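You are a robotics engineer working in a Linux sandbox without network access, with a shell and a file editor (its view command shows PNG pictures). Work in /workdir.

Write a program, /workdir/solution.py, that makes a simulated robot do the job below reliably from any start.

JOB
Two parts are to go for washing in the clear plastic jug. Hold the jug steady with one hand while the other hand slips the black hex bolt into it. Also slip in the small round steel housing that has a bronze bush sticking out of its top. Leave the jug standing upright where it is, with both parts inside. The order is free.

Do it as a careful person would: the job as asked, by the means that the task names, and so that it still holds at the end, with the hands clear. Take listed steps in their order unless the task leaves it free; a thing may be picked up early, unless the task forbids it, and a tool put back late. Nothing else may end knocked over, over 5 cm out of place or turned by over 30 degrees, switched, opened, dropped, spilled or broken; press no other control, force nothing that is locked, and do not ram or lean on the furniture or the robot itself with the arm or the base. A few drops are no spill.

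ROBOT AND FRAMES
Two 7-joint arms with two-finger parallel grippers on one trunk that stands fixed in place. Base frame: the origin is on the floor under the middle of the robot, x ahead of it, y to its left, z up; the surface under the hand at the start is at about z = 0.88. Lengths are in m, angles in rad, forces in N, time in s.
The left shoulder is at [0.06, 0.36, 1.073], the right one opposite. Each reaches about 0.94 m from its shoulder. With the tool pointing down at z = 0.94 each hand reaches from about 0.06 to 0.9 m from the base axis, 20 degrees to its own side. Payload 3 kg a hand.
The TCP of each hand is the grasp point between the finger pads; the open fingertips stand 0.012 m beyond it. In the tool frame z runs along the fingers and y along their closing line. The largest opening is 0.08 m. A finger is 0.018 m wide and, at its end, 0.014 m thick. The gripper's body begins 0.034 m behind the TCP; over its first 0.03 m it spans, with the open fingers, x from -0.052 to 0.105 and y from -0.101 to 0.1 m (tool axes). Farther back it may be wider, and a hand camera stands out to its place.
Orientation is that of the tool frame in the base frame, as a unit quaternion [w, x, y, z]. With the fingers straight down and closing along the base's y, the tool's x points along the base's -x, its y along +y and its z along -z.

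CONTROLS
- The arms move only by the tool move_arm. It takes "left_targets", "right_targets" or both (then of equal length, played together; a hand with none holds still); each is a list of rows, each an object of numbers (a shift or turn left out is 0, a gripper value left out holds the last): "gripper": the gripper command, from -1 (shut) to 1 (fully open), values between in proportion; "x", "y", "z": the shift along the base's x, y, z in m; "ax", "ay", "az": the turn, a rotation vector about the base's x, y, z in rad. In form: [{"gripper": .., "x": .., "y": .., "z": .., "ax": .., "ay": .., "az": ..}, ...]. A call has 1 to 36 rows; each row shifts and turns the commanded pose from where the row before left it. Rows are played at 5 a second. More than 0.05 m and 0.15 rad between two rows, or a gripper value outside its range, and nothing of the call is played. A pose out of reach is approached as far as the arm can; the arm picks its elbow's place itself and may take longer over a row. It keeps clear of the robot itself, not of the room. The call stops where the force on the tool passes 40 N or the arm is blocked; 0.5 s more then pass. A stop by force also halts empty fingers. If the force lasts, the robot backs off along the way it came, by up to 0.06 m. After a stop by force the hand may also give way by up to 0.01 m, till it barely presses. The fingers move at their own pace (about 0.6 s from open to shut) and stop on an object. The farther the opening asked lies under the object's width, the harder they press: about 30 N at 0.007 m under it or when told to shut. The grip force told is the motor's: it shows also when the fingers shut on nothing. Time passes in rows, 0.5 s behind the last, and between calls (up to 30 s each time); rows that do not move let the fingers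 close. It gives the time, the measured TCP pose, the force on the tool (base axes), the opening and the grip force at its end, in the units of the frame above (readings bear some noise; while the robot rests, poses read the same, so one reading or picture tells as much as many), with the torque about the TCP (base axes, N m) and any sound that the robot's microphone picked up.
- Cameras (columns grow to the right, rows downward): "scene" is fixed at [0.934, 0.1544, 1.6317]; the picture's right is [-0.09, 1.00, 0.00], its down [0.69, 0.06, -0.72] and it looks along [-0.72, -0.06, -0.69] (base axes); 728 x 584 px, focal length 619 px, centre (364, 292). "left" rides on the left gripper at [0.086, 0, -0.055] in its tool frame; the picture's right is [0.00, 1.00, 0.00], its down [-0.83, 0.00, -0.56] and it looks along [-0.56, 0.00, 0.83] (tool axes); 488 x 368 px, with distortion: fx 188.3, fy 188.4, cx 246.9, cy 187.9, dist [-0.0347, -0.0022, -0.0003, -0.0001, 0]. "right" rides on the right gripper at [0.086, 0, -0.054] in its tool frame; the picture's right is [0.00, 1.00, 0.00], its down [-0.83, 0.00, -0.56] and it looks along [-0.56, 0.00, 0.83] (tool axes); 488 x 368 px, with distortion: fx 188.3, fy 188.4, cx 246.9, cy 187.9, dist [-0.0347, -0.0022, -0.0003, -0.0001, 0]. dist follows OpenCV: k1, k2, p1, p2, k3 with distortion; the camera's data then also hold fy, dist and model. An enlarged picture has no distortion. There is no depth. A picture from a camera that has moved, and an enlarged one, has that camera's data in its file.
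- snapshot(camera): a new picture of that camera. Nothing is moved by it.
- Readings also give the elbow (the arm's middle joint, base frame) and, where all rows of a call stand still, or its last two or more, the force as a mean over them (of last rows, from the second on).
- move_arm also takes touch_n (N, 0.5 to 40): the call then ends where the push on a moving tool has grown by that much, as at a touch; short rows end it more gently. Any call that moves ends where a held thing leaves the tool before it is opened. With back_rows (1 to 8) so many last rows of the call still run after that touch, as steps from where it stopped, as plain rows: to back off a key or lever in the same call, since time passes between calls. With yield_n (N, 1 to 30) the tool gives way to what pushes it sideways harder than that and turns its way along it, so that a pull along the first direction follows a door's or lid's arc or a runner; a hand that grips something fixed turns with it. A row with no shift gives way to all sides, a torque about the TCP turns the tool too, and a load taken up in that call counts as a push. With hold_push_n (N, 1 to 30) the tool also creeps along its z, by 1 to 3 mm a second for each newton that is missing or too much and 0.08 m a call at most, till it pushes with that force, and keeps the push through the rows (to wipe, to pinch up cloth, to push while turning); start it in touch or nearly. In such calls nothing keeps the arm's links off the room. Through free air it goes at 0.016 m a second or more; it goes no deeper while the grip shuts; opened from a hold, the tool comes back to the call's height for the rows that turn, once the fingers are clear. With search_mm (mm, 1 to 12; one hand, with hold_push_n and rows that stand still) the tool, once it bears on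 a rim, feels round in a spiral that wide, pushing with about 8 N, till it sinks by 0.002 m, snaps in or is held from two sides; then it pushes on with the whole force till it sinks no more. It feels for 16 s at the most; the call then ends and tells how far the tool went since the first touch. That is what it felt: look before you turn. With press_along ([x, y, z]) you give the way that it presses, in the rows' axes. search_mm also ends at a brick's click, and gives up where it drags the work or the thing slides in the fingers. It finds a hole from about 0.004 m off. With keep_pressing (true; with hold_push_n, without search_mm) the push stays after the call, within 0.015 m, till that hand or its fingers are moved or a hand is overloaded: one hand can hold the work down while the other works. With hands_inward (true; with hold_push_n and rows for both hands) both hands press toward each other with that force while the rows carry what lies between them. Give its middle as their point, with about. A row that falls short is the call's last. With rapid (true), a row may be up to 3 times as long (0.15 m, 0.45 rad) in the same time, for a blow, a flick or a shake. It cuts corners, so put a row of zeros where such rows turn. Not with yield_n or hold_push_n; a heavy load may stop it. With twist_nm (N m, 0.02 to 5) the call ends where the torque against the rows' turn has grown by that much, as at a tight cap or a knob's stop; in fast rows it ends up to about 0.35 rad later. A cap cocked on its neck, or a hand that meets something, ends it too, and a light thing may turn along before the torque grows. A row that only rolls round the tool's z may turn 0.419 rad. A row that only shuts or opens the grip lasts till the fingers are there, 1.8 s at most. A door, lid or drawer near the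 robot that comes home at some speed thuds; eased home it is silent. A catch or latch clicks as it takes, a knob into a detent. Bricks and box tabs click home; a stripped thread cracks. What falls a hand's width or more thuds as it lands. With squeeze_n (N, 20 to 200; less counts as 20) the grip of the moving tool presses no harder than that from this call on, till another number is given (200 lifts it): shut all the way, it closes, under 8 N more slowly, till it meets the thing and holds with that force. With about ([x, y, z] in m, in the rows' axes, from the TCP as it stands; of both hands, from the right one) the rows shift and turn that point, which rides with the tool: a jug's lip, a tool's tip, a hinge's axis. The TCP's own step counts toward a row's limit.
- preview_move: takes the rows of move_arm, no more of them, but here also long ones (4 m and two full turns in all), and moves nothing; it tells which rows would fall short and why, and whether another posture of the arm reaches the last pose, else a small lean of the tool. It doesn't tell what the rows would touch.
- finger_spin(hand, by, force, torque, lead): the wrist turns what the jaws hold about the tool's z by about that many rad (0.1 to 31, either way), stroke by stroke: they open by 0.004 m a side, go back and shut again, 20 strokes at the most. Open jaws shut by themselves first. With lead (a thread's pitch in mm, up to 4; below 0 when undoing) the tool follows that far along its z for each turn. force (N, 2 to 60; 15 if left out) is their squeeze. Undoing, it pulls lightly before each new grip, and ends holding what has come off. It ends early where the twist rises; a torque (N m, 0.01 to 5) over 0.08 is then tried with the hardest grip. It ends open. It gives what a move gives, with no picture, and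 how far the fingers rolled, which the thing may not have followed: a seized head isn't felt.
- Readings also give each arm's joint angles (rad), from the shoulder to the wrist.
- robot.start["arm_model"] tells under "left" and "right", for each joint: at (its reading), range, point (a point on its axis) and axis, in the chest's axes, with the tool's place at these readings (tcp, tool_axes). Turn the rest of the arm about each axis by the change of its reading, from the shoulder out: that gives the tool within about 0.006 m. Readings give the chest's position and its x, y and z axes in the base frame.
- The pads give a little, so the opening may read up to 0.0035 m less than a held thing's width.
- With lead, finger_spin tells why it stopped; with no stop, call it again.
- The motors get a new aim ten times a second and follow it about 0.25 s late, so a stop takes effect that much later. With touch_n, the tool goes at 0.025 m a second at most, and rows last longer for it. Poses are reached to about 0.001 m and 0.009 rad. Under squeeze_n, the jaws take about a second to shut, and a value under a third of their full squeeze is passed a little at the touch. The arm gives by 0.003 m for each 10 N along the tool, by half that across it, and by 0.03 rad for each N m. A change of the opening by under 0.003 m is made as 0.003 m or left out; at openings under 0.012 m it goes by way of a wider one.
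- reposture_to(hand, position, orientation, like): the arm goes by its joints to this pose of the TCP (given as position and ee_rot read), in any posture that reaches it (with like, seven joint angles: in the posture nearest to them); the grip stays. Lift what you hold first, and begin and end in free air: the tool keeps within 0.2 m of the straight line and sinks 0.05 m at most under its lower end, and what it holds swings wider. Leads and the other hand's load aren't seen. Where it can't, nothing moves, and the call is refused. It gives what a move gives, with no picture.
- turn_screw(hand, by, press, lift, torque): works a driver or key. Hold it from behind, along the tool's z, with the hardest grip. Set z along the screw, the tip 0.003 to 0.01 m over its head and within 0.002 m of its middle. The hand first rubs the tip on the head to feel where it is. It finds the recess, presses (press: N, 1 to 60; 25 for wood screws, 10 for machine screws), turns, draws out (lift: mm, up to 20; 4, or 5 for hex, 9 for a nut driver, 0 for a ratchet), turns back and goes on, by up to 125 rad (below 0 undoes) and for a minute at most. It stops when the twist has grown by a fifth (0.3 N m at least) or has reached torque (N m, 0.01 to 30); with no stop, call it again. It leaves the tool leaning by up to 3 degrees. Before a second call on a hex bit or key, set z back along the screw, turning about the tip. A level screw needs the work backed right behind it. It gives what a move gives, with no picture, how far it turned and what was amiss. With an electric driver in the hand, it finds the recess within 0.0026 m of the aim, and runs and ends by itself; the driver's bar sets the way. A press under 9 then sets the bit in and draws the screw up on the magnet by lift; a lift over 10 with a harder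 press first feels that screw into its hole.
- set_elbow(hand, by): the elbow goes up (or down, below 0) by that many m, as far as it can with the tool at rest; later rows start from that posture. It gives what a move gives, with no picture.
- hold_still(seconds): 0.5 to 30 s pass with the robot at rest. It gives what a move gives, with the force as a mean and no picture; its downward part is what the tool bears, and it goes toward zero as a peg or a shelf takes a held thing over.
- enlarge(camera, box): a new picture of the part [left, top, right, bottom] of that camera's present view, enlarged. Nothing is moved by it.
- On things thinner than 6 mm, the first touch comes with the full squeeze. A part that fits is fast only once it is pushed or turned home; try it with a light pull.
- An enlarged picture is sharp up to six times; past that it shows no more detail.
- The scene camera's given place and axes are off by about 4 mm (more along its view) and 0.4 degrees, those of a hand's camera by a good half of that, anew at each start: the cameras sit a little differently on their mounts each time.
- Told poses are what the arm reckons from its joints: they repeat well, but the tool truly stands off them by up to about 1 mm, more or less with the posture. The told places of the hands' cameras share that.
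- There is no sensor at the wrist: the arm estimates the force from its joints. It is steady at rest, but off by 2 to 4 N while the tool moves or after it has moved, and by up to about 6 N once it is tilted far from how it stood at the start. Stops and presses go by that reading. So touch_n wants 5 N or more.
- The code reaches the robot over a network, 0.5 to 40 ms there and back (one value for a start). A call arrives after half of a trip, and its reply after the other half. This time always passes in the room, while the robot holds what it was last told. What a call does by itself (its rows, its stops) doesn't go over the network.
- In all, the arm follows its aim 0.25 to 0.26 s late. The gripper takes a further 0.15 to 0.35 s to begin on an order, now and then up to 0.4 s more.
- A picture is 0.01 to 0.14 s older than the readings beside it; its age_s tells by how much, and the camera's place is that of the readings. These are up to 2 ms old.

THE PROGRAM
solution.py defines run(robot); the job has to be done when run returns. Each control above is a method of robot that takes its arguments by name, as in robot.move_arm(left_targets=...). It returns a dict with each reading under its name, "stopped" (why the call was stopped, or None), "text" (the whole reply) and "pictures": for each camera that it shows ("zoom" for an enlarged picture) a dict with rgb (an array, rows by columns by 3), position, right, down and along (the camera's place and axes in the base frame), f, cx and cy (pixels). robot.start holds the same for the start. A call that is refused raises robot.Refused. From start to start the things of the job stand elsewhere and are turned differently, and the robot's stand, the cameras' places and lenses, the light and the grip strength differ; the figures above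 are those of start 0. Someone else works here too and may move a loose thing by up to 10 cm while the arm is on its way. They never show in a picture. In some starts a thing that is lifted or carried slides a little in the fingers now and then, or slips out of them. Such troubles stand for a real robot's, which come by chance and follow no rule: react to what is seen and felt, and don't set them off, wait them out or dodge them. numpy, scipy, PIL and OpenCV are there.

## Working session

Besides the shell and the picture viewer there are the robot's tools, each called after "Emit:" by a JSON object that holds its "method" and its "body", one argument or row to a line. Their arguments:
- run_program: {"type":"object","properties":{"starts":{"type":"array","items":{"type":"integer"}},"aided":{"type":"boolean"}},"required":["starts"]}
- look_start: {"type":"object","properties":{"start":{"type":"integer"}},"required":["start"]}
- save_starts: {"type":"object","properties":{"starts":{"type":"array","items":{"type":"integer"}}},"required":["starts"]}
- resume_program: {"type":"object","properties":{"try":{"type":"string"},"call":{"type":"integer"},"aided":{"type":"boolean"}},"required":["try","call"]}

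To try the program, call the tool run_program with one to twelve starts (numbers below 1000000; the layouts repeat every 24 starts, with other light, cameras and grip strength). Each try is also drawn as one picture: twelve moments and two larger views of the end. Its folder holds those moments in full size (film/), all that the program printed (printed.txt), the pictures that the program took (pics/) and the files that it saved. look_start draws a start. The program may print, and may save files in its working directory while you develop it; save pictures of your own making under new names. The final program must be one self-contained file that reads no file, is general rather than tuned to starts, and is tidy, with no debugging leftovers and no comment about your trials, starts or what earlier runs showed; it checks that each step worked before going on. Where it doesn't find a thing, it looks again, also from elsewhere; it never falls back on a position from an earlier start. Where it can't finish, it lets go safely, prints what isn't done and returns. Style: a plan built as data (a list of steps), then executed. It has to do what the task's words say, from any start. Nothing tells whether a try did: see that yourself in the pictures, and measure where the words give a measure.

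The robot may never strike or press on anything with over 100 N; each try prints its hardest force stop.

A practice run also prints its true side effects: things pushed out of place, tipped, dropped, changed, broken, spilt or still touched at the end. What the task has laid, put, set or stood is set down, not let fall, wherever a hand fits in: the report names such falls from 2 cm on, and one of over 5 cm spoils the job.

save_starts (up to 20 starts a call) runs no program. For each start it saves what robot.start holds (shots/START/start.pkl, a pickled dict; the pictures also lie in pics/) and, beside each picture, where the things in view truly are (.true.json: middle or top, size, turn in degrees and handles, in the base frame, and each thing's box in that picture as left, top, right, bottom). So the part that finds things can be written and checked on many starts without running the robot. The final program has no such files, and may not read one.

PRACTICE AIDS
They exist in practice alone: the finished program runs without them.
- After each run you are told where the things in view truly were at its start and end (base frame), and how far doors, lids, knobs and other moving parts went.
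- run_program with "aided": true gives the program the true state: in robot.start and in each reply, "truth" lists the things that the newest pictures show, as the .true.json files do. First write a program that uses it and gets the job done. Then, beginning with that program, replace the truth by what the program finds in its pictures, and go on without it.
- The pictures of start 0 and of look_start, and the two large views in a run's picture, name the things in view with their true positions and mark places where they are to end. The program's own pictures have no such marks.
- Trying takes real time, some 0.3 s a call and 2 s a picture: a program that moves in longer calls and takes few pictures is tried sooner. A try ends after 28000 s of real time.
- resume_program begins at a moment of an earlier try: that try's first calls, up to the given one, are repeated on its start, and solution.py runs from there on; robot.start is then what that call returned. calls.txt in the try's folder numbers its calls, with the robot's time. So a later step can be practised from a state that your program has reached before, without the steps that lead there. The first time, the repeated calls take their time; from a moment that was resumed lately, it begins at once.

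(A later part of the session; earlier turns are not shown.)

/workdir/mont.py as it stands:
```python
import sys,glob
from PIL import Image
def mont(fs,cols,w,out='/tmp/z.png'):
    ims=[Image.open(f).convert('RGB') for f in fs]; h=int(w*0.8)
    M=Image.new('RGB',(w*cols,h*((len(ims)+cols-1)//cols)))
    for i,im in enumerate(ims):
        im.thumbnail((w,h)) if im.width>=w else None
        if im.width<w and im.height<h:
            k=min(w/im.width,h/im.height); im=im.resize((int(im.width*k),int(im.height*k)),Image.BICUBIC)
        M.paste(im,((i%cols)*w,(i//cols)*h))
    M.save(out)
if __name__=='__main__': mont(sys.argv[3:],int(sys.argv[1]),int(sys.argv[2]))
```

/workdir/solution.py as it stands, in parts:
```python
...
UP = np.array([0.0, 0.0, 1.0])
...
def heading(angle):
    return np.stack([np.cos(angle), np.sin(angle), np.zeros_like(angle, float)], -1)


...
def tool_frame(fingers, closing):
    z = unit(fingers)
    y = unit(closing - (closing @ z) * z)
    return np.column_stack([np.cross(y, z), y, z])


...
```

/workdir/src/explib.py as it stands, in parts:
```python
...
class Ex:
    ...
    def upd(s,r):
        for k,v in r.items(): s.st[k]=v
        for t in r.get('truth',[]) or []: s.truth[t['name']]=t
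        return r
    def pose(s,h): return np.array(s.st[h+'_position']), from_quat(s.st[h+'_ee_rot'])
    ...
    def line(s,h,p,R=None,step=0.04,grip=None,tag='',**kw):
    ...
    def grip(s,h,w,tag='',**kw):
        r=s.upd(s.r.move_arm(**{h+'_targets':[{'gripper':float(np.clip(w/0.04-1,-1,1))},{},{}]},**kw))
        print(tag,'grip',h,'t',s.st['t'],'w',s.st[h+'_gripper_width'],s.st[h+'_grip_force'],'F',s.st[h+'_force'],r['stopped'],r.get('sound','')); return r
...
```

```bash
cd /workdir; head -48 runs/009_start0/printed.txt | cut -c1-260; echo; head -50 runs/009_start1/printed.txt | cut -c1-260; head -40 runs/009_start0/calls.txt | cut -c1-200
```

```text
[0s c0] plan
     ['find', 'find', 'find'] 0.0s cpu
[0s c0] find jug
      truth measuring jug [0.415, 0.005, 0.952] -175.0 0 after enlarge
      truth hex bolt [0.562, 0.102, 0.888] 89.0 86 after enlarge
      truth bush housing [0.371, 0.277, 0.895] -12.0 0 after enlarge
[0s c1] find housing
[0s c2] find bolt
[0s c3] plan
     ['let_go', 'stand_by', 'hold', 'pick', 'slip_in', 'pick', 'slip_in'] 4.2s cpu
[0s c3] stand_by right pos[ 0.335 -0.002  0.992] z[ 0.86  0.08 -0.5 ] w0.022 c0.4
[5s c4] hold left pos[ 0.335 -0.002  0.992] z[ 0.86  0.08 -0.5 ] w0.022 c0.4
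[16s c14] take left jug pos[ 0.335 -0.002  0.992] z[ 0.86  0.08 -0.5 ] w0.022 c0.4
[16s c14] enter left pos[ 0.335 -0.002  0.992] z[ 0.86  0.08 -0.5 ] w0.022 c0.4
     width 0.0219 17.7
[21s c16] pick right housing pos[0.371 0.277 0.923] z[ 0.  0. -1.] w0.024 c0.2
[29s c22] take right housing pos[0.371 0.277 0.923] z[ 0.  0. -1.] w0.024 c0.2
[29s c22] enter right pos[0.371 0.277 0.923] z[ 0.  0. -1.] w0.024 c0.2
     width 0.0237 30.2
      ! move_arm call 25 stopped in row 6 (right hand): the held thing left the tool; the commanded pose is now the measured one False {'left': (0.0219, [-2.7, -1.1, 3.0]), 'right': (0.0, [-3.0, -1.6, -1.9])}
Planning anew: the housing has left the right hand.
[36s c26] plan
     ['find'] 0.0s cpu
[36s c26] find housing
[36s c28] plan
     ['pick', 'slip_in', 'pick', 'slip_in'] 1.9s cpu
[36s c28] pick right housing pos[0.38  0.284 0.923] z[ 0.  0. -1.] w0.024 c0.2
[43s c33] take right housing pos[0.38  0.284 0.923] z[ 0.  0. -1.] w0.024 c0.2
[43s c33] enter right pos[0.38  0.284 0.923] z[ 0.  0. -1.] w0.024 c0.2
     width 0.0237 29.5
[49s c36] slip_in right
      truth measuring jug [0.415, 0.003, 0.953] -175.0 0 after reposture_to
      ! reposture_to call 38 stopped (right hand): the held thing left the tool; the commanded pose is now the measured one heard: thud
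stopped (right hand): the he {'left': (0.0219, [-2.1, -2.0, 0.8]), 'right': (0.0, [-0.6, -2.5, -1.7])}
Planning anew: the housing has left the right hand.
[52s c38] plan
     ['find'] 0.0s cpu
[52s c38] find housing
      truth bush housing [0.385, 0.162, 0.911] 36.0 32 after enlarge
[52s c40] plan
     ['pick', 'slip_in', 'pick', 'slip_in'] 1.9s cpu
[52s c40] pick right housing pos[0.387 0.164 0.947] z[-0.18 -0.18 -0.97] w0.024 c0.3
      truth measuring jug [0.415, 0.005, 0.952] -175.0 0 after reposture_to
      truth bush housing [0.372, 0.153, 0.895] 36.0 0 after reposture_to
Planning anew: the housing is not where it was.
[60s c44] plan
     ['pick', 'slip_in', 'pick', 'slip_in'] 1.9s cpu
[60s c44] pick right housing pos[0.372 0.153 0.925] z[-0.13 -0.22 -0.97] w0.024 c0.4

[0s c0] plan
     ['find', 'find', 'find'] 0.0s cpu
[0s c0] find jug
      truth measuring jug [0.767, -0.138, 0.952] -160.0 0 after enlarge
      truth hex bolt [0.562, 0.052, 0.888] 89.0 86 after enlarge
      truth bush housing [0.408, 0.183, 0.895] 135.0 0 after enlarge
[0s c1] find housing
[0s c2] find bolt
[0s c3] plan
     ['let_go', 'let_go', 'stand_by', 'pick', 'stand_by', 'hold', 'slip_in', 'let_go', 'stand_by', 'pick', 'stand_by', 'hold', 'slip_in'] 2.2s cpu
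[0s c3] stand_by left pos[0.408 0.183 0.923] z[ 0.  0. -1.] w0.024 c0.1
[5s c4] pick right housing pos[0.408 0.183 0.923] z[ 0.  0. -1.] w0.024 c0.1
[10s c9] take right housing pos[0.408 0.183 0.923] z[ 0.  0. -1.] w0.024 c0.1
[10s c9] enter right pos[0.408 0.183 0.923] z[ 0.  0. -1.] w0.024 c0.1
     width 0.0235 26.1
[16s c12] stand_by right pos[ 0.691 -0.166  0.992] z[ 0.81  0.3  -0.5 ] w0.022 c0.3
      truth hex bolt [0.566, 0.046, 0.888] 103.0 86 after reposture_to
      ! reposture_to call 13 stopped (right hand): the held thing left the tool; the commanded pose is now the measured one heard: thud
stopped (right hand): the he {'left': (0.08, [0.7, -2.3, 0.6]), 'right': (0.0, [2.4, -3.2, 0.8])}
Planning anew: the housing has left the right hand.
[18s c13] plan
     ['find'] 0.0s cpu
[18s c13] find housing
      truth bush housing [0.517, 0.039, 0.908] -80.0 127 after enlarge
[18s c15] plan
     ['let_go', 'stand_by', 'hold', 'pick', 'slip_in', 'pick', 'slip_in'] 2.5s cpu
[18s c15] stand_by left pos[ 0.691 -0.166  0.992] z[ 0.72  0.48 -0.5 ] w0.022 c0.7
      truth hex bolt [0.567, 0.045, 0.888] 106.0 86 after reposture_to
      truth bush housing [0.525, 0.013, 0.908] -84.0 127 after reposture_to
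[22s c16] hold right pos[ 0.691 -0.166  0.992] z[ 0.72  0.48 -0.5 ] w0.022 c0.7
[35s c26] take right jug pos[ 0.691 -0.166  0.992] z[ 0.72  0.48 -0.5 ] w0.022 c0.7
[35s c26] enter right pos[ 0.691 -0.166  0.992] z[ 0.72  0.48 -0.5 ] w0.022 c0.7
     width 0.0221 17.8
[40s c28] pick left housing pos[0.518 0.041 0.939] z[-0.4  -0.7  -0.59] w0.024 c1.1
Planning anew: the housing is not where it was.
[46s c32] plan
     ['pick', 'slip_in', 'pick', 'slip_in'] 2.3s cpu
[46s c32] pick left housing pos[0.525 0.013 0.939] z[-0.4  -0.7  -0.59] w0.024 c1.1
[53s c37] take left housing pos[0.525 0.013 0.939] z[-0.4  -0.7  -0.59] w0.024 c1.1
[53s c37] enter left pos[0.525 0.013 0.939] z[-0.4  -0.7  -0.59] w0.024 c1.1
      truth bush housing [0.523, 0.011, 0.908] -84.0 123 after move_arm
      truth bush housing [0.526, 0.019, 0.908] -122.0 114 after move_arm
      truth bush housing [0.522, 0.002, 0.908] -138.0 114 after move_arm
Planning anew: the left hand missed the housing.
[66s c42] plan
     ['find'] 0.0s cpu
[66s c42] find housing
[66s c44] plan
     ['pick', 'slip_in', 'pick', 'slip_in'] 2.5s cpu
[66s c44] pick left housing pos[0.522 0.002 0.939] z[-0.4  -0.7  -0.59] w0.024 c1.1
1 0.0 s enlarge
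2 0.1 s enlarge
3 0.1 s enlarge
4 5.3 s reposture_to
5 6.6 s reposture_to
6 7.8 s reposture_to
7 8.9 s move_arm
8 8.9 s enlarge
9 10.6 s reposture_to
10 12.2 s reposture_to
11 13.2 s reposture_to
12 13.2 s enlarge
13 14.9 s move_arm
14 15.7 s move_arm
15 18.6 s move_arm
16 20.9 s move_arm
17 23.0 s reposture_to
18 24.3 s reposture_to
19 26.2 s move_arm
20 26.2 s enlarge
21 27.7 s move_arm
22 28.8 s move_arm
23 31.7 s move_arm
24 33.2 s move_arm
25 34.7 s move_arm
26 35.6 s move_arm
27 35.6 s snapshot
28 35.6 s enlarge
29 38.3 s reposture_to
30 40.0 s move_arm
31 40.0 s enlarge
32 41.6 s move_arm
33 42.7 s move_arm
34 45.6 s move_arm
35 47.1 s move_arm
36 49.2 s move_arm
37 51.1 s reposture_to
38 52.4 s reposture_to
39 52.4 s snapshot
40 52.4 s enlarge
```

```bash
cd /workdir; sed -n 48,75p runs/009_start0/printed.txt | cut -c1-260; ls runs/009_start0/pics runs/009_start0/film | tr '\n' ' '; python3 mont.py 4 480 $(ls runs/009_start0/pics/*zoom.png | head -16)
```

```text
[60s c44] pick right housing pos[0.372 0.153 0.925] z[-0.13 -0.22 -0.97] w0.024 c0.4
[66s c49] take right housing pos[0.372 0.153 0.925] z[-0.13 -0.22 -0.97] w0.024 c0.4
[66s c49] enter right pos[0.372 0.153 0.925] z[-0.13 -0.22 -0.97] w0.024 c0.4
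     width 0.0237 30.6
      ! move_arm call 52 stopped in row 6 (right hand): the held thing left the tool; the commanded pose is now the measured one False {'left': (0.0219, [-1.4, -0.4, 1.6]), 'right': (0.0, [-2.0, 0.6, -0.5])}
Planning anew: the housing has left the right hand.
[74s c53] plan
     ['find'] 0.0s cpu
[74s c53] find housing
[74s c55] plan
     ['pick', 'slip_in', 'pick', 'slip_in'] 1.9s cpu
[74s c55] pick right housing pos[0.378 0.169 0.925] z[-0.18 -0.18 -0.97] w0.024 c0.3
[82s c60] take right housing pos[0.378 0.169 0.925] z[-0.18 -0.18 -0.97] w0.024 c0.3
[82s c60] enter right pos[0.378 0.169 0.925] z[-0.18 -0.18 -0.97] w0.024 c0.3
     width 0.0235 30.2
      ! move_arm call 63 stopped in row 4 (right hand): the held thing left the tool; the commanded pose is now the measured one False {'left': (0.0219, [-2.0, -0.3, 2.1]), 'right': (0.0, [-2.9, -3.1, -1.1])}
Planning anew: the housing has left the right hand.
[89s c64] plan
     ['find'] 0.0s cpu
[89s c64] find housing
[89s c66] plan
     ['pick', 'slip_in', 'pick', 'slip_in'] 1.9s cpu
[89s c66] pick right housing pos[0.389 0.168 0.925] z[-0.18 -0.18 -0.97] w0.024 c0.3
[96s c71] take right housing pos[0.389 0.168 0.925] z[-0.18 -0.18 -0.97] w0.024 c0.3
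[96s c71] enter right pos[0.389 0.168 0.925] z[-0.18 -0.18 -0.97] w0.024 c0.3
     width 0.0235 30.3
[102s c74] slip_in right
      ! reposture_to call 75 stopped (right hand): the held thing left the tool; the commanded pose is now the measured one heard: thud
runs/009_start0/film: 00_0s.png 01_16s.png 02_32s.png 03_52s.png 04_64s.png 05_80s.png 06_95s.png 07_109s.png 08_129s.png 09_155s.png 10_184s.png 11_209s.png  runs/009_start0/pics: 000_left.json 000_left.png 000_right.json 000_right.png 000_scene.json 000_scene.png 001_zoom.json 001_zoom.png 002_zoom.json 002_zoom.png 003_zoom.json 003_zoom.png 009_zoom.json 009_zoom.png 014_zoom.json 014_zoom.png 025_zoom.json 025_zoom.png 033_scene.json 033_scene.png 034_zoom.json 034_zoom.png 037_zoom.json 037_zoom.png 048_scene.json 048_scene.png 049_zoom.json 049_zoom.png 054_zoom.json 054_zoom.png 058_zoom.json 058_zoom.png 066_scene.json 066_scene.png 067_zoom.json 067_zoom.png 070_zoom.json 070_zoom.png 079_scene.json 079_scene.png 080_zoom.json 080_zoom.png 083_zoom.json 083_zoom.png 092_scene.json 092_scene.png 093_zoom.json 093_zoom.png 096_zoom.json 096_zoom.png 106_scene.json 106_scene.png 107_zoom.json 107_zoom.png 110_zoom.json 110_zoom.png 120_scene.json 120_scene.png 121_zoom.json 121_zoom.png 124_zoom.json 124_zoom.png 133_scene.json 133_scene.png 134_zoom.json 134_zoom.png 137_zoom.json 137_zoom.png 146_scene.json 146_scene.png 147_zoom.json 147_zoom.png 150_zoom.json 150_zoom.png 159_scene.json 159_scene.png 160_zoom.json 160_zoom.png 163_zoom.json 163_zoom.png 
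```

View /tmp/z.png

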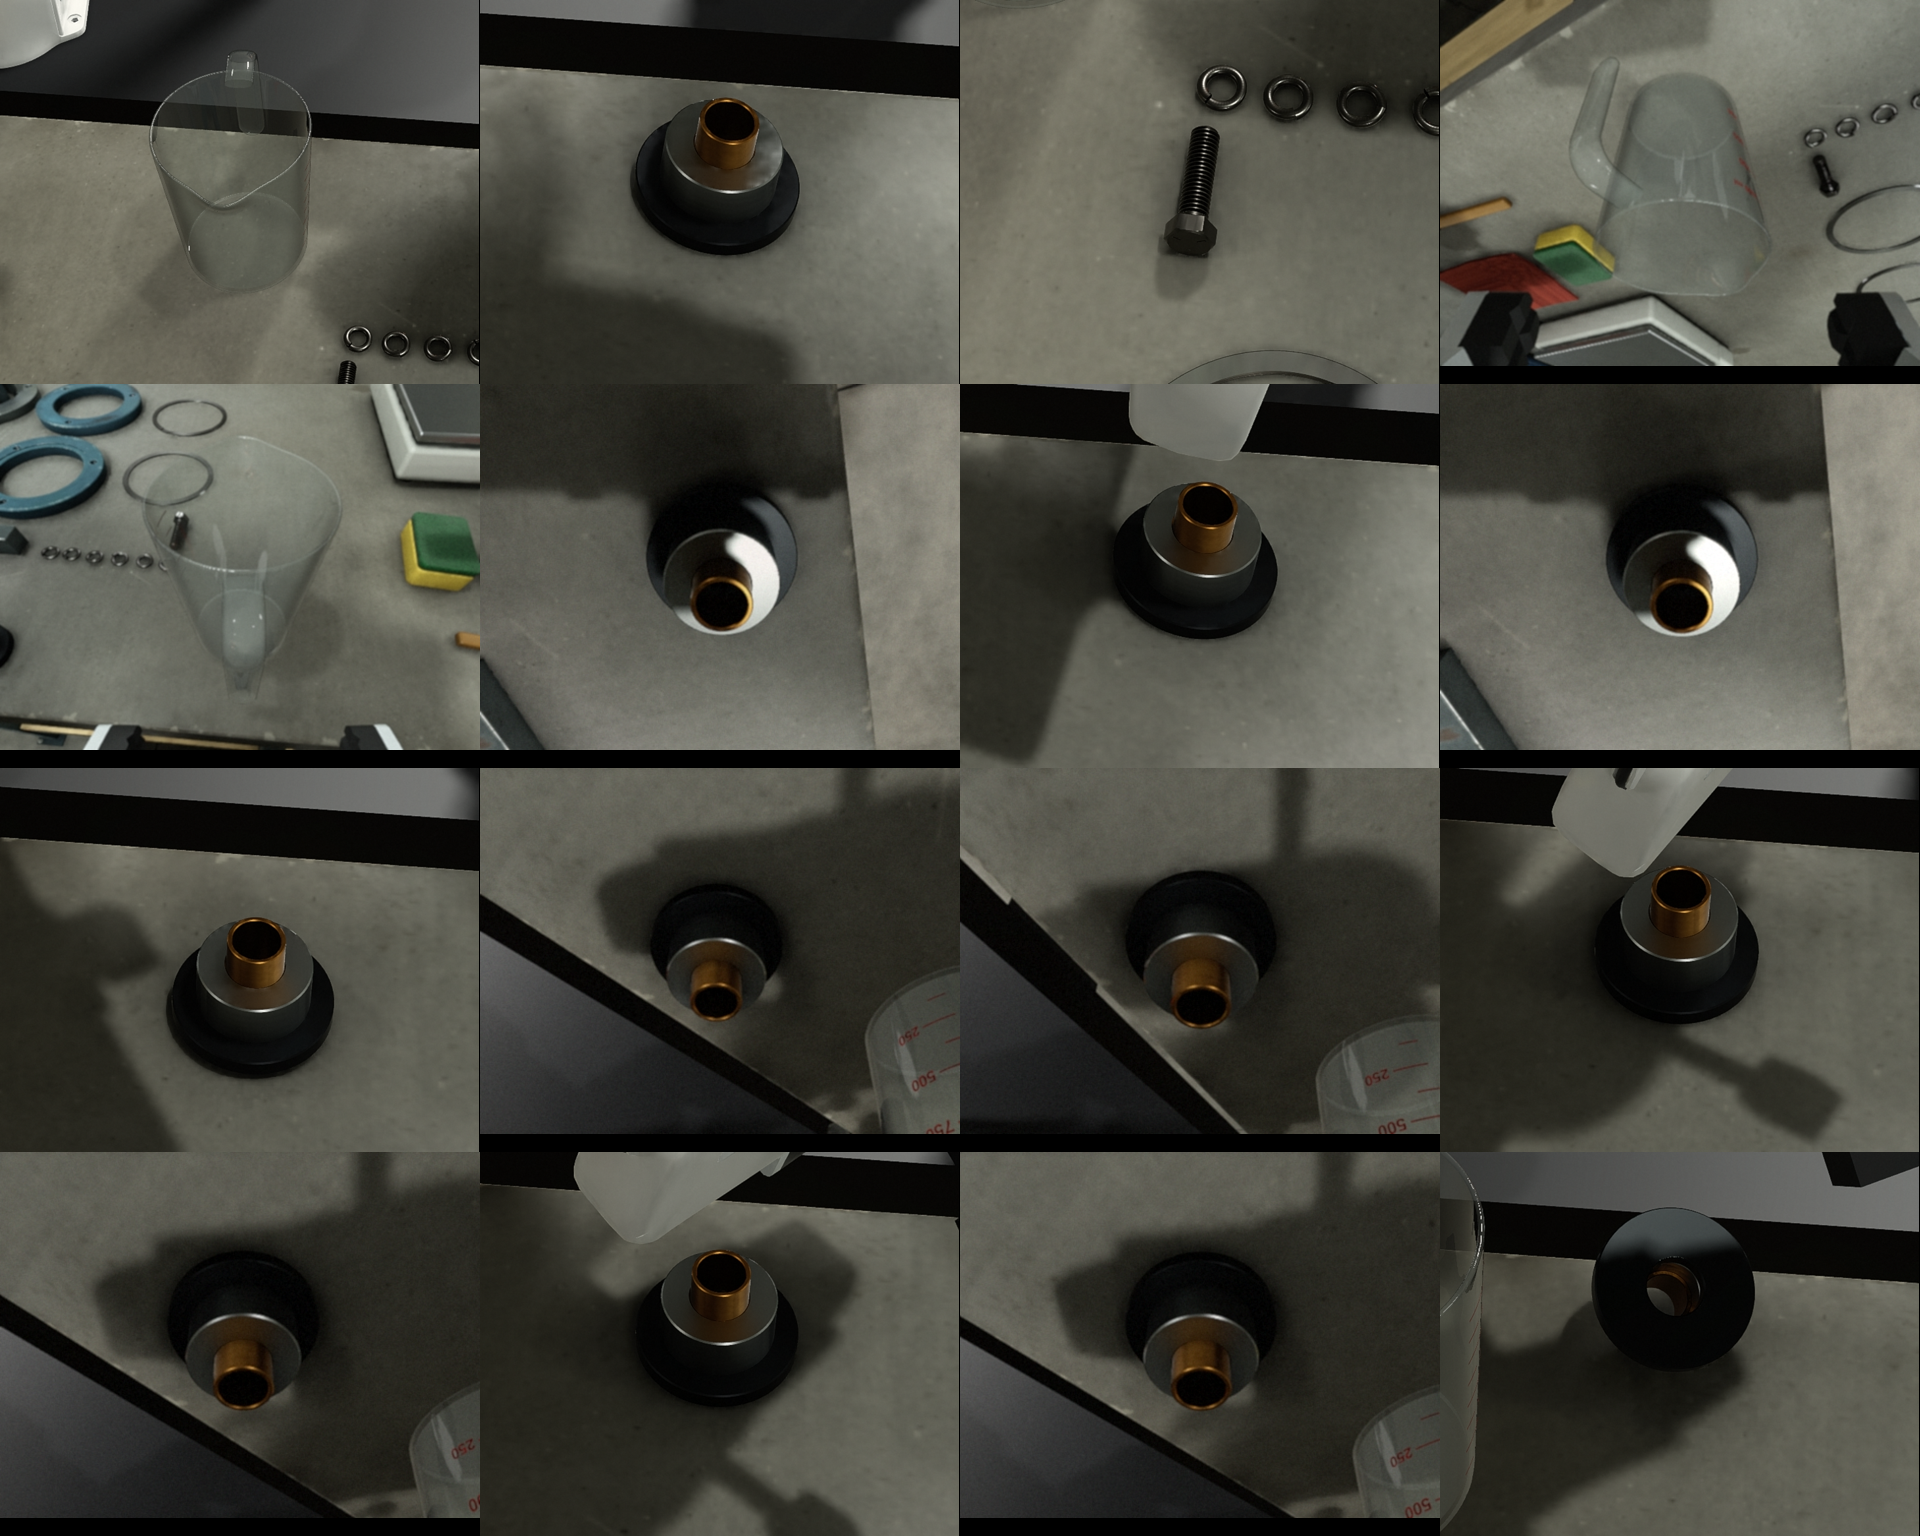

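```bash
cd /workdir; cut -c1-135 runs/005_start7/printed.txt | head -50; echo; cut -c1-135 runs/006_start4/printed.txt | head -40; cat e2.py; python3 - <<'E'
import json
for r in ('009_start0','009_start1'):
    print(open(f'/workdir/runs/{r}/calls.txt').read()[-300:])
E
ls runs/009_start0 runs/006_start4
```

```text
  plan q [-1.17  1.15  1.56  2.41 -2.43  0.79  1.5 ] 3.78
pre right t 4.1 err [ 0.  -0.1 -0.1] 0.2 F [-1.5, 0.4, -0.1] w 0.0799 0.0 q [-1.171  1.152  1.559  2.41  -2.433  0.791  1.503] stop Non
 grip right t 5.6 w 0.0449 0.0 F [-1.5, 0.3, -0.3] None 
in right t 6.5 err [0.3 0.3 0. ] 0.2 F [-0.5, 0.0, 1.3] w 0.0449 0.0 q [-1.005  1.206  1.442  2.232 -2.494  0.768  1.492] stop None 
 grip right t 9.4 w 0.0 18.6 F [-0.7, 1.2, 0.7] None 
 grip left t 11.1 w 0.05 0.1 F [-1.8, -0.8, -1.3] None 
over left t 13.4 err [0.3 0.2 0.3] 0.2 F [-0.5, 0.0, -2.1] w 0.05 0.0 q [ 0.241 -0.288  0.333  2.555  0.122  0.864  0.483] stop None 
   jug [0.716, -0.105, 0.952] 151.0 0
down left t 14.7 err [-0.6 -0.1  0.1] 0.5 F [-1.0, -0.7, -0.3] w 0.05 0.0 q [ 0.225 -0.113  0.36   2.628  0.068  0.62   0.518] stop Non
 grip left t 16.2 w 0.0238 32.2 F [-0.2, -0.7, -0.1] None 
   jug [0.716, -0.105, 0.952] 151.0 0
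lift left t 17.8 err [0.1 0.6 0. ] 0.1 F [-1.2, -1.2, -6.6] w 0.0238 31.7 q [ 0.243 -0.422  0.295  2.36   0.129  1.192  0.463] stop Non
   jug [0.716, -0.105, 0.952] 151.0 0
{'name': 'bush housing', 'centre': [0.418, 0.128, 1.091], 'size': [0.068, 0.068, 0.03], 'yaw': -45.0, 'tilt': 0, 'foot_top_z': [1.076, 
[[-9.88936353e-01  3.02119467e-16 -1.48340453e-01]
 [ 3.02774435e-16  1.00000000e+00  1.81664661e-17]
 [ 1.48340453e-01 -2.69482181e-17 -9.88936353e-01]]
overjug left t 20.5 err [-76.3  56.5  -0.5] 2.2 F [-1.7, 0.3, -5.9] w 0.0238 32.1 q [ 0.487  0.932  0.311  0.511 -0.185  1.806  0.651] 
   jug [0.716, -0.105, 0.952] 151.0 0
lower left t 21.3 err [-75.   56.2 115.1] 2.2 F [-1.5, 0.6, -6.2] w 0.0238 32.4 q [ 0.489  0.927  0.295  0.529 -0.171  1.794  0.649] st
   jug [0.716, -0.105, 0.952] 151.0 0
 grip left t 22.8 w 0.0398 0.0 F [-1.5, 1.0, -1.3] None 
_force: 18.6
right_joint angles: [-1.007, 1.203, 1.445, 2.238, -2.485, 0.777, 1.496]
right_elbow: [0.2892, -0.569, 1.1769]
left joints allow a turn about the tool's z of: [4.363, -1.396]
chest position: [0.0, -0.0001, 1.073]
chest axes: [[1.0, 0.0, 0.0], [0.0, 1.0, 0.0], [0.0, 0.0, 1.0]]
heard: thud
up left t 23.5 err [-75.8  56.  -23.5] 2.1 F [-1.6, 1.1, -1.3] w 0.0398 0.0 q [ 0.483  0.915  0.297  0.552 -0.169  1.784  0.651] stop N
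   jug [0.716, -0.118, 0.952] 158.0 0
   jug [0.716, -0.118, 0.952] 158.0 0
{'name': 'bush housing', 'centre': [0.515, 0.218, 0.895], 'size': [0.068, 0.068, 0.03], 'yaw': -65.0, 'tilt': 0, 'foot_top_z': [0.88, 0
 grip left t 25.1 w 0.0496 0.2 F [-1.8, 1.1, -1.3] None 
over left t 26.9 err [-0.2  0.1  0.5] 0.4 F [-0.1, -1.3, -1.9] w 0.0496 0.1 q [ 0.23   0.367  0.3    1.85  -0.127  0.941  0.585] stop N
   jug [0.716, -0.118, 0.952] 158.0 0
down left t 28.1 err [ 0.2  0.1 -0.5] 0.6 F [0.3, 0.1, -1.1] w 0.0496 0.1 q [ 0.227  0.499  0.3    1.88  -0.202  0.801  0.635] stop Non
 grip left t 30.0 w 0.0112 32.2 F [-0.6, -0.1, -1.5] None 
   jug [0.716, -0.118, 0.952] 158.0 0
lift left t 31.7 err [ 0.  -0.3  0.3] 0.4 F [-0.9, -0.8, -1.0] w 0.0112 31.7 q [ 0.206  0.25   0.34   1.628 -0.087  1.281  0.557] stop 
   jug [0.716, -0.118, 0.952] 158.0 0
{'name': 'hex bolt', 'centre': [0.612, 0.053, 1.116], 'size': [0.022, 0.019, 0.052], 'yaw': 90.0, 'tilt': 86, 'foot_top_z': [1.104, 1.1
[[-9.88936353e-01  3.02119467e-16 -1.48340453e-01]
 [ 3.02774435e-16  1.00000000e+00  1.81664661e-17]
 [ 1.48340453e-01 -2.69482181e-17 -9.88936353e-01]]
overjug left t 33.4 err [-58.5  73.5  -0.3] 3.9 F [-0.6, 0.4, -2.0] w 0.0112 31.9 q [ 0.454  0.915  0.305  0.546 -0.195  1.765  0.62 ] 
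   jug [0.716, -0.118, 0.952] 158.0 0
lower left t 34.1 err [-57.2  72.7 114.8] 3.9 F [-0.6, 0.6, -0.8] w 0.0112 31.5 q [ 0.475  0.946  0.272  0.492 -0.176  1.785  0.611] st
   jug [0.716, -0.118, 0.952] 158.0 0
 grip left t 35.8 w 0.0401 0.0 F [-0.7, 0.7, -0.4] None 

  plan q [-0.17 -0.81  0.95  2.68 -0.22  0.13  0.99] 2.36
pre right t 2.8 err [ 0.4 -0.   0.5] 0.3 F [-2.0, -1.0, -0.1] w 0.08 0.1 q [-0.176 -0.812  0.96   2.677 -0.208  0.134  0.983] stop None
 grip right t 4.3 w 0.0499 0.0 F [-2.2, -0.6, -0.2] None 
 right t 5.7 err [-0.7 -0.4 -0.6] 0.3 F [-1.2, 0.3, -0.7] w 0.0499 0.1 q [-0.562 -0.918  1.492  2.786 -0.134 -0.229  1.241] stop None 
   jug [0.549, -0.038, 0.952] 162.0 0
in right t 6.7 err [0.7 0.  0. ] 0.5 F [-1.4, 0.7, -2.4] w 0.0499 0.1 q [-0.86  -0.929  1.669  2.656 -0.145 -0.33   1.246] stop None 
 grip right t 9.4 w 0.0212 20.0 F [-0.8, 0.8, -2.9] None 
 grip left t 10.9 w 0.0499 0.0 F [0.9, -0.7, 0.3] None 
over left t 12.4 err [ 0.1 -0.1  0.3] 0.0 F [1.4, 0.9, -0.5] w 0.0499 0.0 q [ 0.    -0.236  0.131  2.243  0.033  1.133  0.112] stop Non
over left t 13.6 err [ 0.4 -0.1 -0.5] 0.1 F [1.2, 0.9, 1.0] w 0.0499 0.1 q [ 0.    -0.119  0.136  2.395  0.023  0.866  0.122] stop None
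   jug [0.549, -0.039, 0.953] 162.0 0
down left t 14.5 err [-0.2 -0.4  0.9] 0.1 F [0.1, 0.0, -0.5] w 0.0499 0.1 q [ 0.     0.028  0.138  2.461 -0.005  0.653  0.143] stop Non
 grip left t 16.3 w 0.0235 41.4 F [0.2, 0.5, 0.9] None 
   jug [0.549, -0.039, 0.953] 161.0 0
lift left t 17.8 err [ 0.2  0.1 -1.3] 0.3 F [1.4, -0.2, -4.9] w 0.0235 40.7 q [ 0.003 -0.244  0.124  2.213  0.033  1.175  0.112] stop N
   jug [0.549, -0.039, 0.953] 161.0 0
{'name': 'bush housing', 'centre': [0.534, 0.294, 1.089], 'size': [0.068, 0.068, 0.03], 'yaw': -160.0, 'tilt': 0, 'foot_top_z': [1.074,
turn left t 22.6 err [-0.3  0.1  0.9] 0.5 F [0.5, 1.5, -4.9] w 0.0235 41.5 q [ 0.271 -0.244 -0.122  2.206 -0.033  1.183 -2.445] stop No
overjug left t 24.9 err [0.7 0.1 0.2] 0.4 F [1.1, 2.1, -4.9] w 0.0235 41.1 q [ 0.529  0.279  0.168  1.578 -0.044  1.29  -1.922] stop No
   jug [0.549, -0.039, 0.953] 161.0 0
every row is in reach
lower left t 30.4 err [-0.1  0.2  0. ] 0.2 F [0.8, -0.7, -2.0] w 0.0235 41.3 q [ 0.522  0.36   0.171  1.78  -0.073  1.007 -1.895] stop 
   jug [0.549, -0.039, 0.953] 161.0 0
   jug [0.549, -0.039, 0.953] 161.0 0
 grip left t 32.0 w 0.0397 0.1 F [0.7, -1.2, 2.1] None 
0, 1.0, 0.0], [0.0, 0.0, 1.0]]
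up left t 33.4 err [-0.2  0.2  0.7] 0.2 F [2.0, 0.2, -0.2] w 0.0397 0.2 q [ 0.508  0.272  0.194  1.536 -0.056  1.339 -1.908] stop None 
   jug [0.549, -0.039, 0.952] 161.0 0
{'name': 'bush housing', 'centre': [0.563, -0.042, 0.899], 'size': [0.068, 0.068, 0.03], 'yaw': 50.0, 'tilt': 0, 'foot_top_z': [0.884, 
back left t 36.5 err [ 0.7 -0.9 -1.2] 0.2 F [0.7, -1.8, -1.3] w 0.0397 0.1 q [ 0.22  -0.25  -0.072  2.168 -0.021  1.227 -2.461] stop No
   jug [0.549, -0.039, 0.952] 161.0 0
 grip left t 38.8 w 0.0496 0.1 F [0.9, -1.7, -1.2] None 
over left t 43.5 err [-0.1  0.8  1.4] 0.3 F [0.8, 0.0, 1.1] w 0.0496 0.1 q [ 0.361  0.335  0.047  1.607 -0.016  1.204  0.41 ] stop None
over left t 44.7 err [-0.5  0.2 -0.5] 0.4 F [1.5, 0.4, 0.6] w 0.0496 0.1 q [ 0.394  0.417  0.01   1.754 -0.007  0.965  0.41 ] stop None
   jug [0.549, -0.039, 0.952] 161.0 0
down left t 45.6 err [-0.1 -0.5  0.2] 0.3 F [0.7, 1.5, -0.3] w 0.0496 0.1 q [ 0.391  0.538  0.014  1.782 -0.007  0.826  0.408] stop Non
 grip left t 47.6 w 0.011 41.2 F [1.2, 1.9, -0.1] None 
   jug [0.549, -0.039, 0.952] 161.0 0
lift left t 49.3 err [-0.3 -0.5  0.2] 0.1 F [0.3, 0.1, -1.0] w 0.011 41.1 q [ 0.386  0.316  0.023  1.518 -0.005  1.307  0.408] stop Non
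   jug [0.549, -0.039, 0.952] 161.0 0
def run(robot):
    x=Ex(robot); h='right'; g='left'
    c,a=x.jug()
    def frame(az,th):
        f=-(heading(az)*np.sin(th)+UP*np.cos(th)); 
        R=tool_frame(f,heading(az+np.pi/2))
        if R[2,0]>0: R=R@np.diag([-1,-1,1])
        return R
    R=frame(a+np.radians(25),np.radians(60))
    p=c+heading(a)*0.0955+UP*0.095
    pre=p-R[:,2]*0.06
    x.go(h,pre+UP*0.15,R,'pre'); x.grip(h,0.05); x.line(h,pre,R); x.see('right'); x.line(h,p,R,tag='in'); x.grip(h,0,squeeze_n=20)
    D=tool_frame(-UP,heading(np.pi/2))
    for name in ('bush housing','hex bolt'):
        t=x.truth[name]; P=np.array(t['centre'])
        if name=='bush housing': P[2]=0.9235
        else: P[2]=0.8935; P[0]+=0.002
        x.grip(g,0.05)
        x.line(g,P+UP*0.18,D,tag='over');x.line(g,P+UP*0.08,D,tag='over'); x.see('left')
        x.line(g,P,D,tag='down'); x.grip(g,0,squeeze_n=200); x.see('left')
        x.line(g,[P[0],P[1],1.12],D,tag='lift'); x.see('left'); print(x.truth[name])
        Ri=turn(UP,np.radians(180-175))@turn([0,1,0],np.radians(5))@D
        Ri=turn(UP,np.radians(-150))@D
        Q=c+UP*0.24
        x.line(g,[P[0],P[1],1.12],Ri,tag='turn')
        x.line(g,Q,Ri,tag='overjug'); x.see('left')
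        Q=c+UP*0.118
        print(x.r.preview_move(left_targets=[{'z':-0.122}])['text'])
        x.line(g,Q,Ri,tag='lower',touch_n=6); x.zoom(c+UP*0.1,0.2); x.see('left')
        if np.linalg.norm(x.pose(g)[0][:2]-c[:2])>0.01: return
        r=x.grip(g,0.04); print(r['text'][-30:])
        x.line(g,c+UP*0.26,Ri,tag='up'); x.see('left'); print(x.truth[name])
        x.line(g,[P[0],P[1],1.14],Ri,tag='back'); x.zoom(c+UP*0.05,0.12)
    x.grip(h,0.045); x.line(h,pre,R); x.line(h,pre+UP*0.15,R)
    x.zoom(c+UP*0.05,0.12)
arm
134 189.9 s move_arm
135 190.7 s move_arm
136 190.7 s snapshot
137 190.7 s enlarge
138 193.9 s reposture_to
139 195.6 s move_arm
140 195.6 s enlarge
141 197.2 s move_arm
142 198.3 s move_arm
143 202.2 s move_arm
144 203.9 s move_arm
145 206.3 s move_arm
146 208.2 s move_arm
147 208.9 s move_arm

arm
137 228.5 s move_arm
138 229.2 s move_arm
139 229.2 s snapshot
140 229.2 s enlarge
141 232.3 s reposture_to
142 233.8 s move_arm
143 233.8 s enlarge
144 235.6 s move_arm
145 237.1 s move_arm
146 241.7 s move_arm
147 243.2 s move_arm
148 245.7 s move_arm
149 248.7 s move_arm
150 249.4 s move_arm

runs/006_start4:
calls.txt
film
film.png
pics
printed.txt
solution.py

runs/009_start0:
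calls.txt
film
film.png
log.pkl
pics
printed.txt
solution.py
```

```bash
cd /workdir; cat > e5.py <<'E'
def run(robot):
    x=Ex(robot); g='left'
    D=tool_frame(-UP,heading(np.pi/2))
    def T(): return x.truth['bush housing']
    def rel(tag):
        t=T(); p=x.pose(g)[0]; print('   REL',tag,'t',x.st['t'],np.round(1000*(np.array(t['centre'])-p),1),'tilt',t['tilt'],'w',x.st[g+'_gripper_width'],x.st[g+'_grip_force'],'Fz',x.st[g+'_force'][2])
    def mv(d,n,tag):
        r=x.upd(robot.move_arm(left_targets=[dict(zip('xyz',map(float,np.array(d)/n)))]*n)); rel(tag+' '+str(r['stopped'])[:60]); return not r['stopped']
    for z,name in ((0.9235,'bush'),(0.9015,'boss'),(0.9015,'boss'),(0.9235,'bush')):
        x.upd(robot.snapshot(camera='scene')); P=np.array(T()['centre']); P[2]=z
        if T()['tilt']>10: break
        print('=====',name)
        x.grip(g,0.08); x.line(g,P+UP*0.06,D); x.line(g,P,D); x.grip(g,0,squeeze_n=200); rel('shut')
        ok=mv([0,0,0.01],2,'up1')
        for k in range(3):
            if ok: x.upd(robot.hold_still(seconds=2)); rel('still')
        for d,n in (([0,0,0.03],3),([0,0,0.06],4),([0.1,0,0],5),([0,-0.1,0],5),([-0.1,0.1,0],5),([0.1,0,0],3),([-0.1,0,0],3),([0,0,-0.09],6)):
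            ok=ok and mv(d,n,str(d))
        if ok: x.line(g,P,D,touch_n=6)
        x.grip(g,0.08); x.line(g,x.pose(g)[0]+UP*0.1,D); x.upd(robot.hold_still(seconds=3))
E
cat src/kin_old.py src/explib.py e5.py > solution.py
```

```text
(no output)
```

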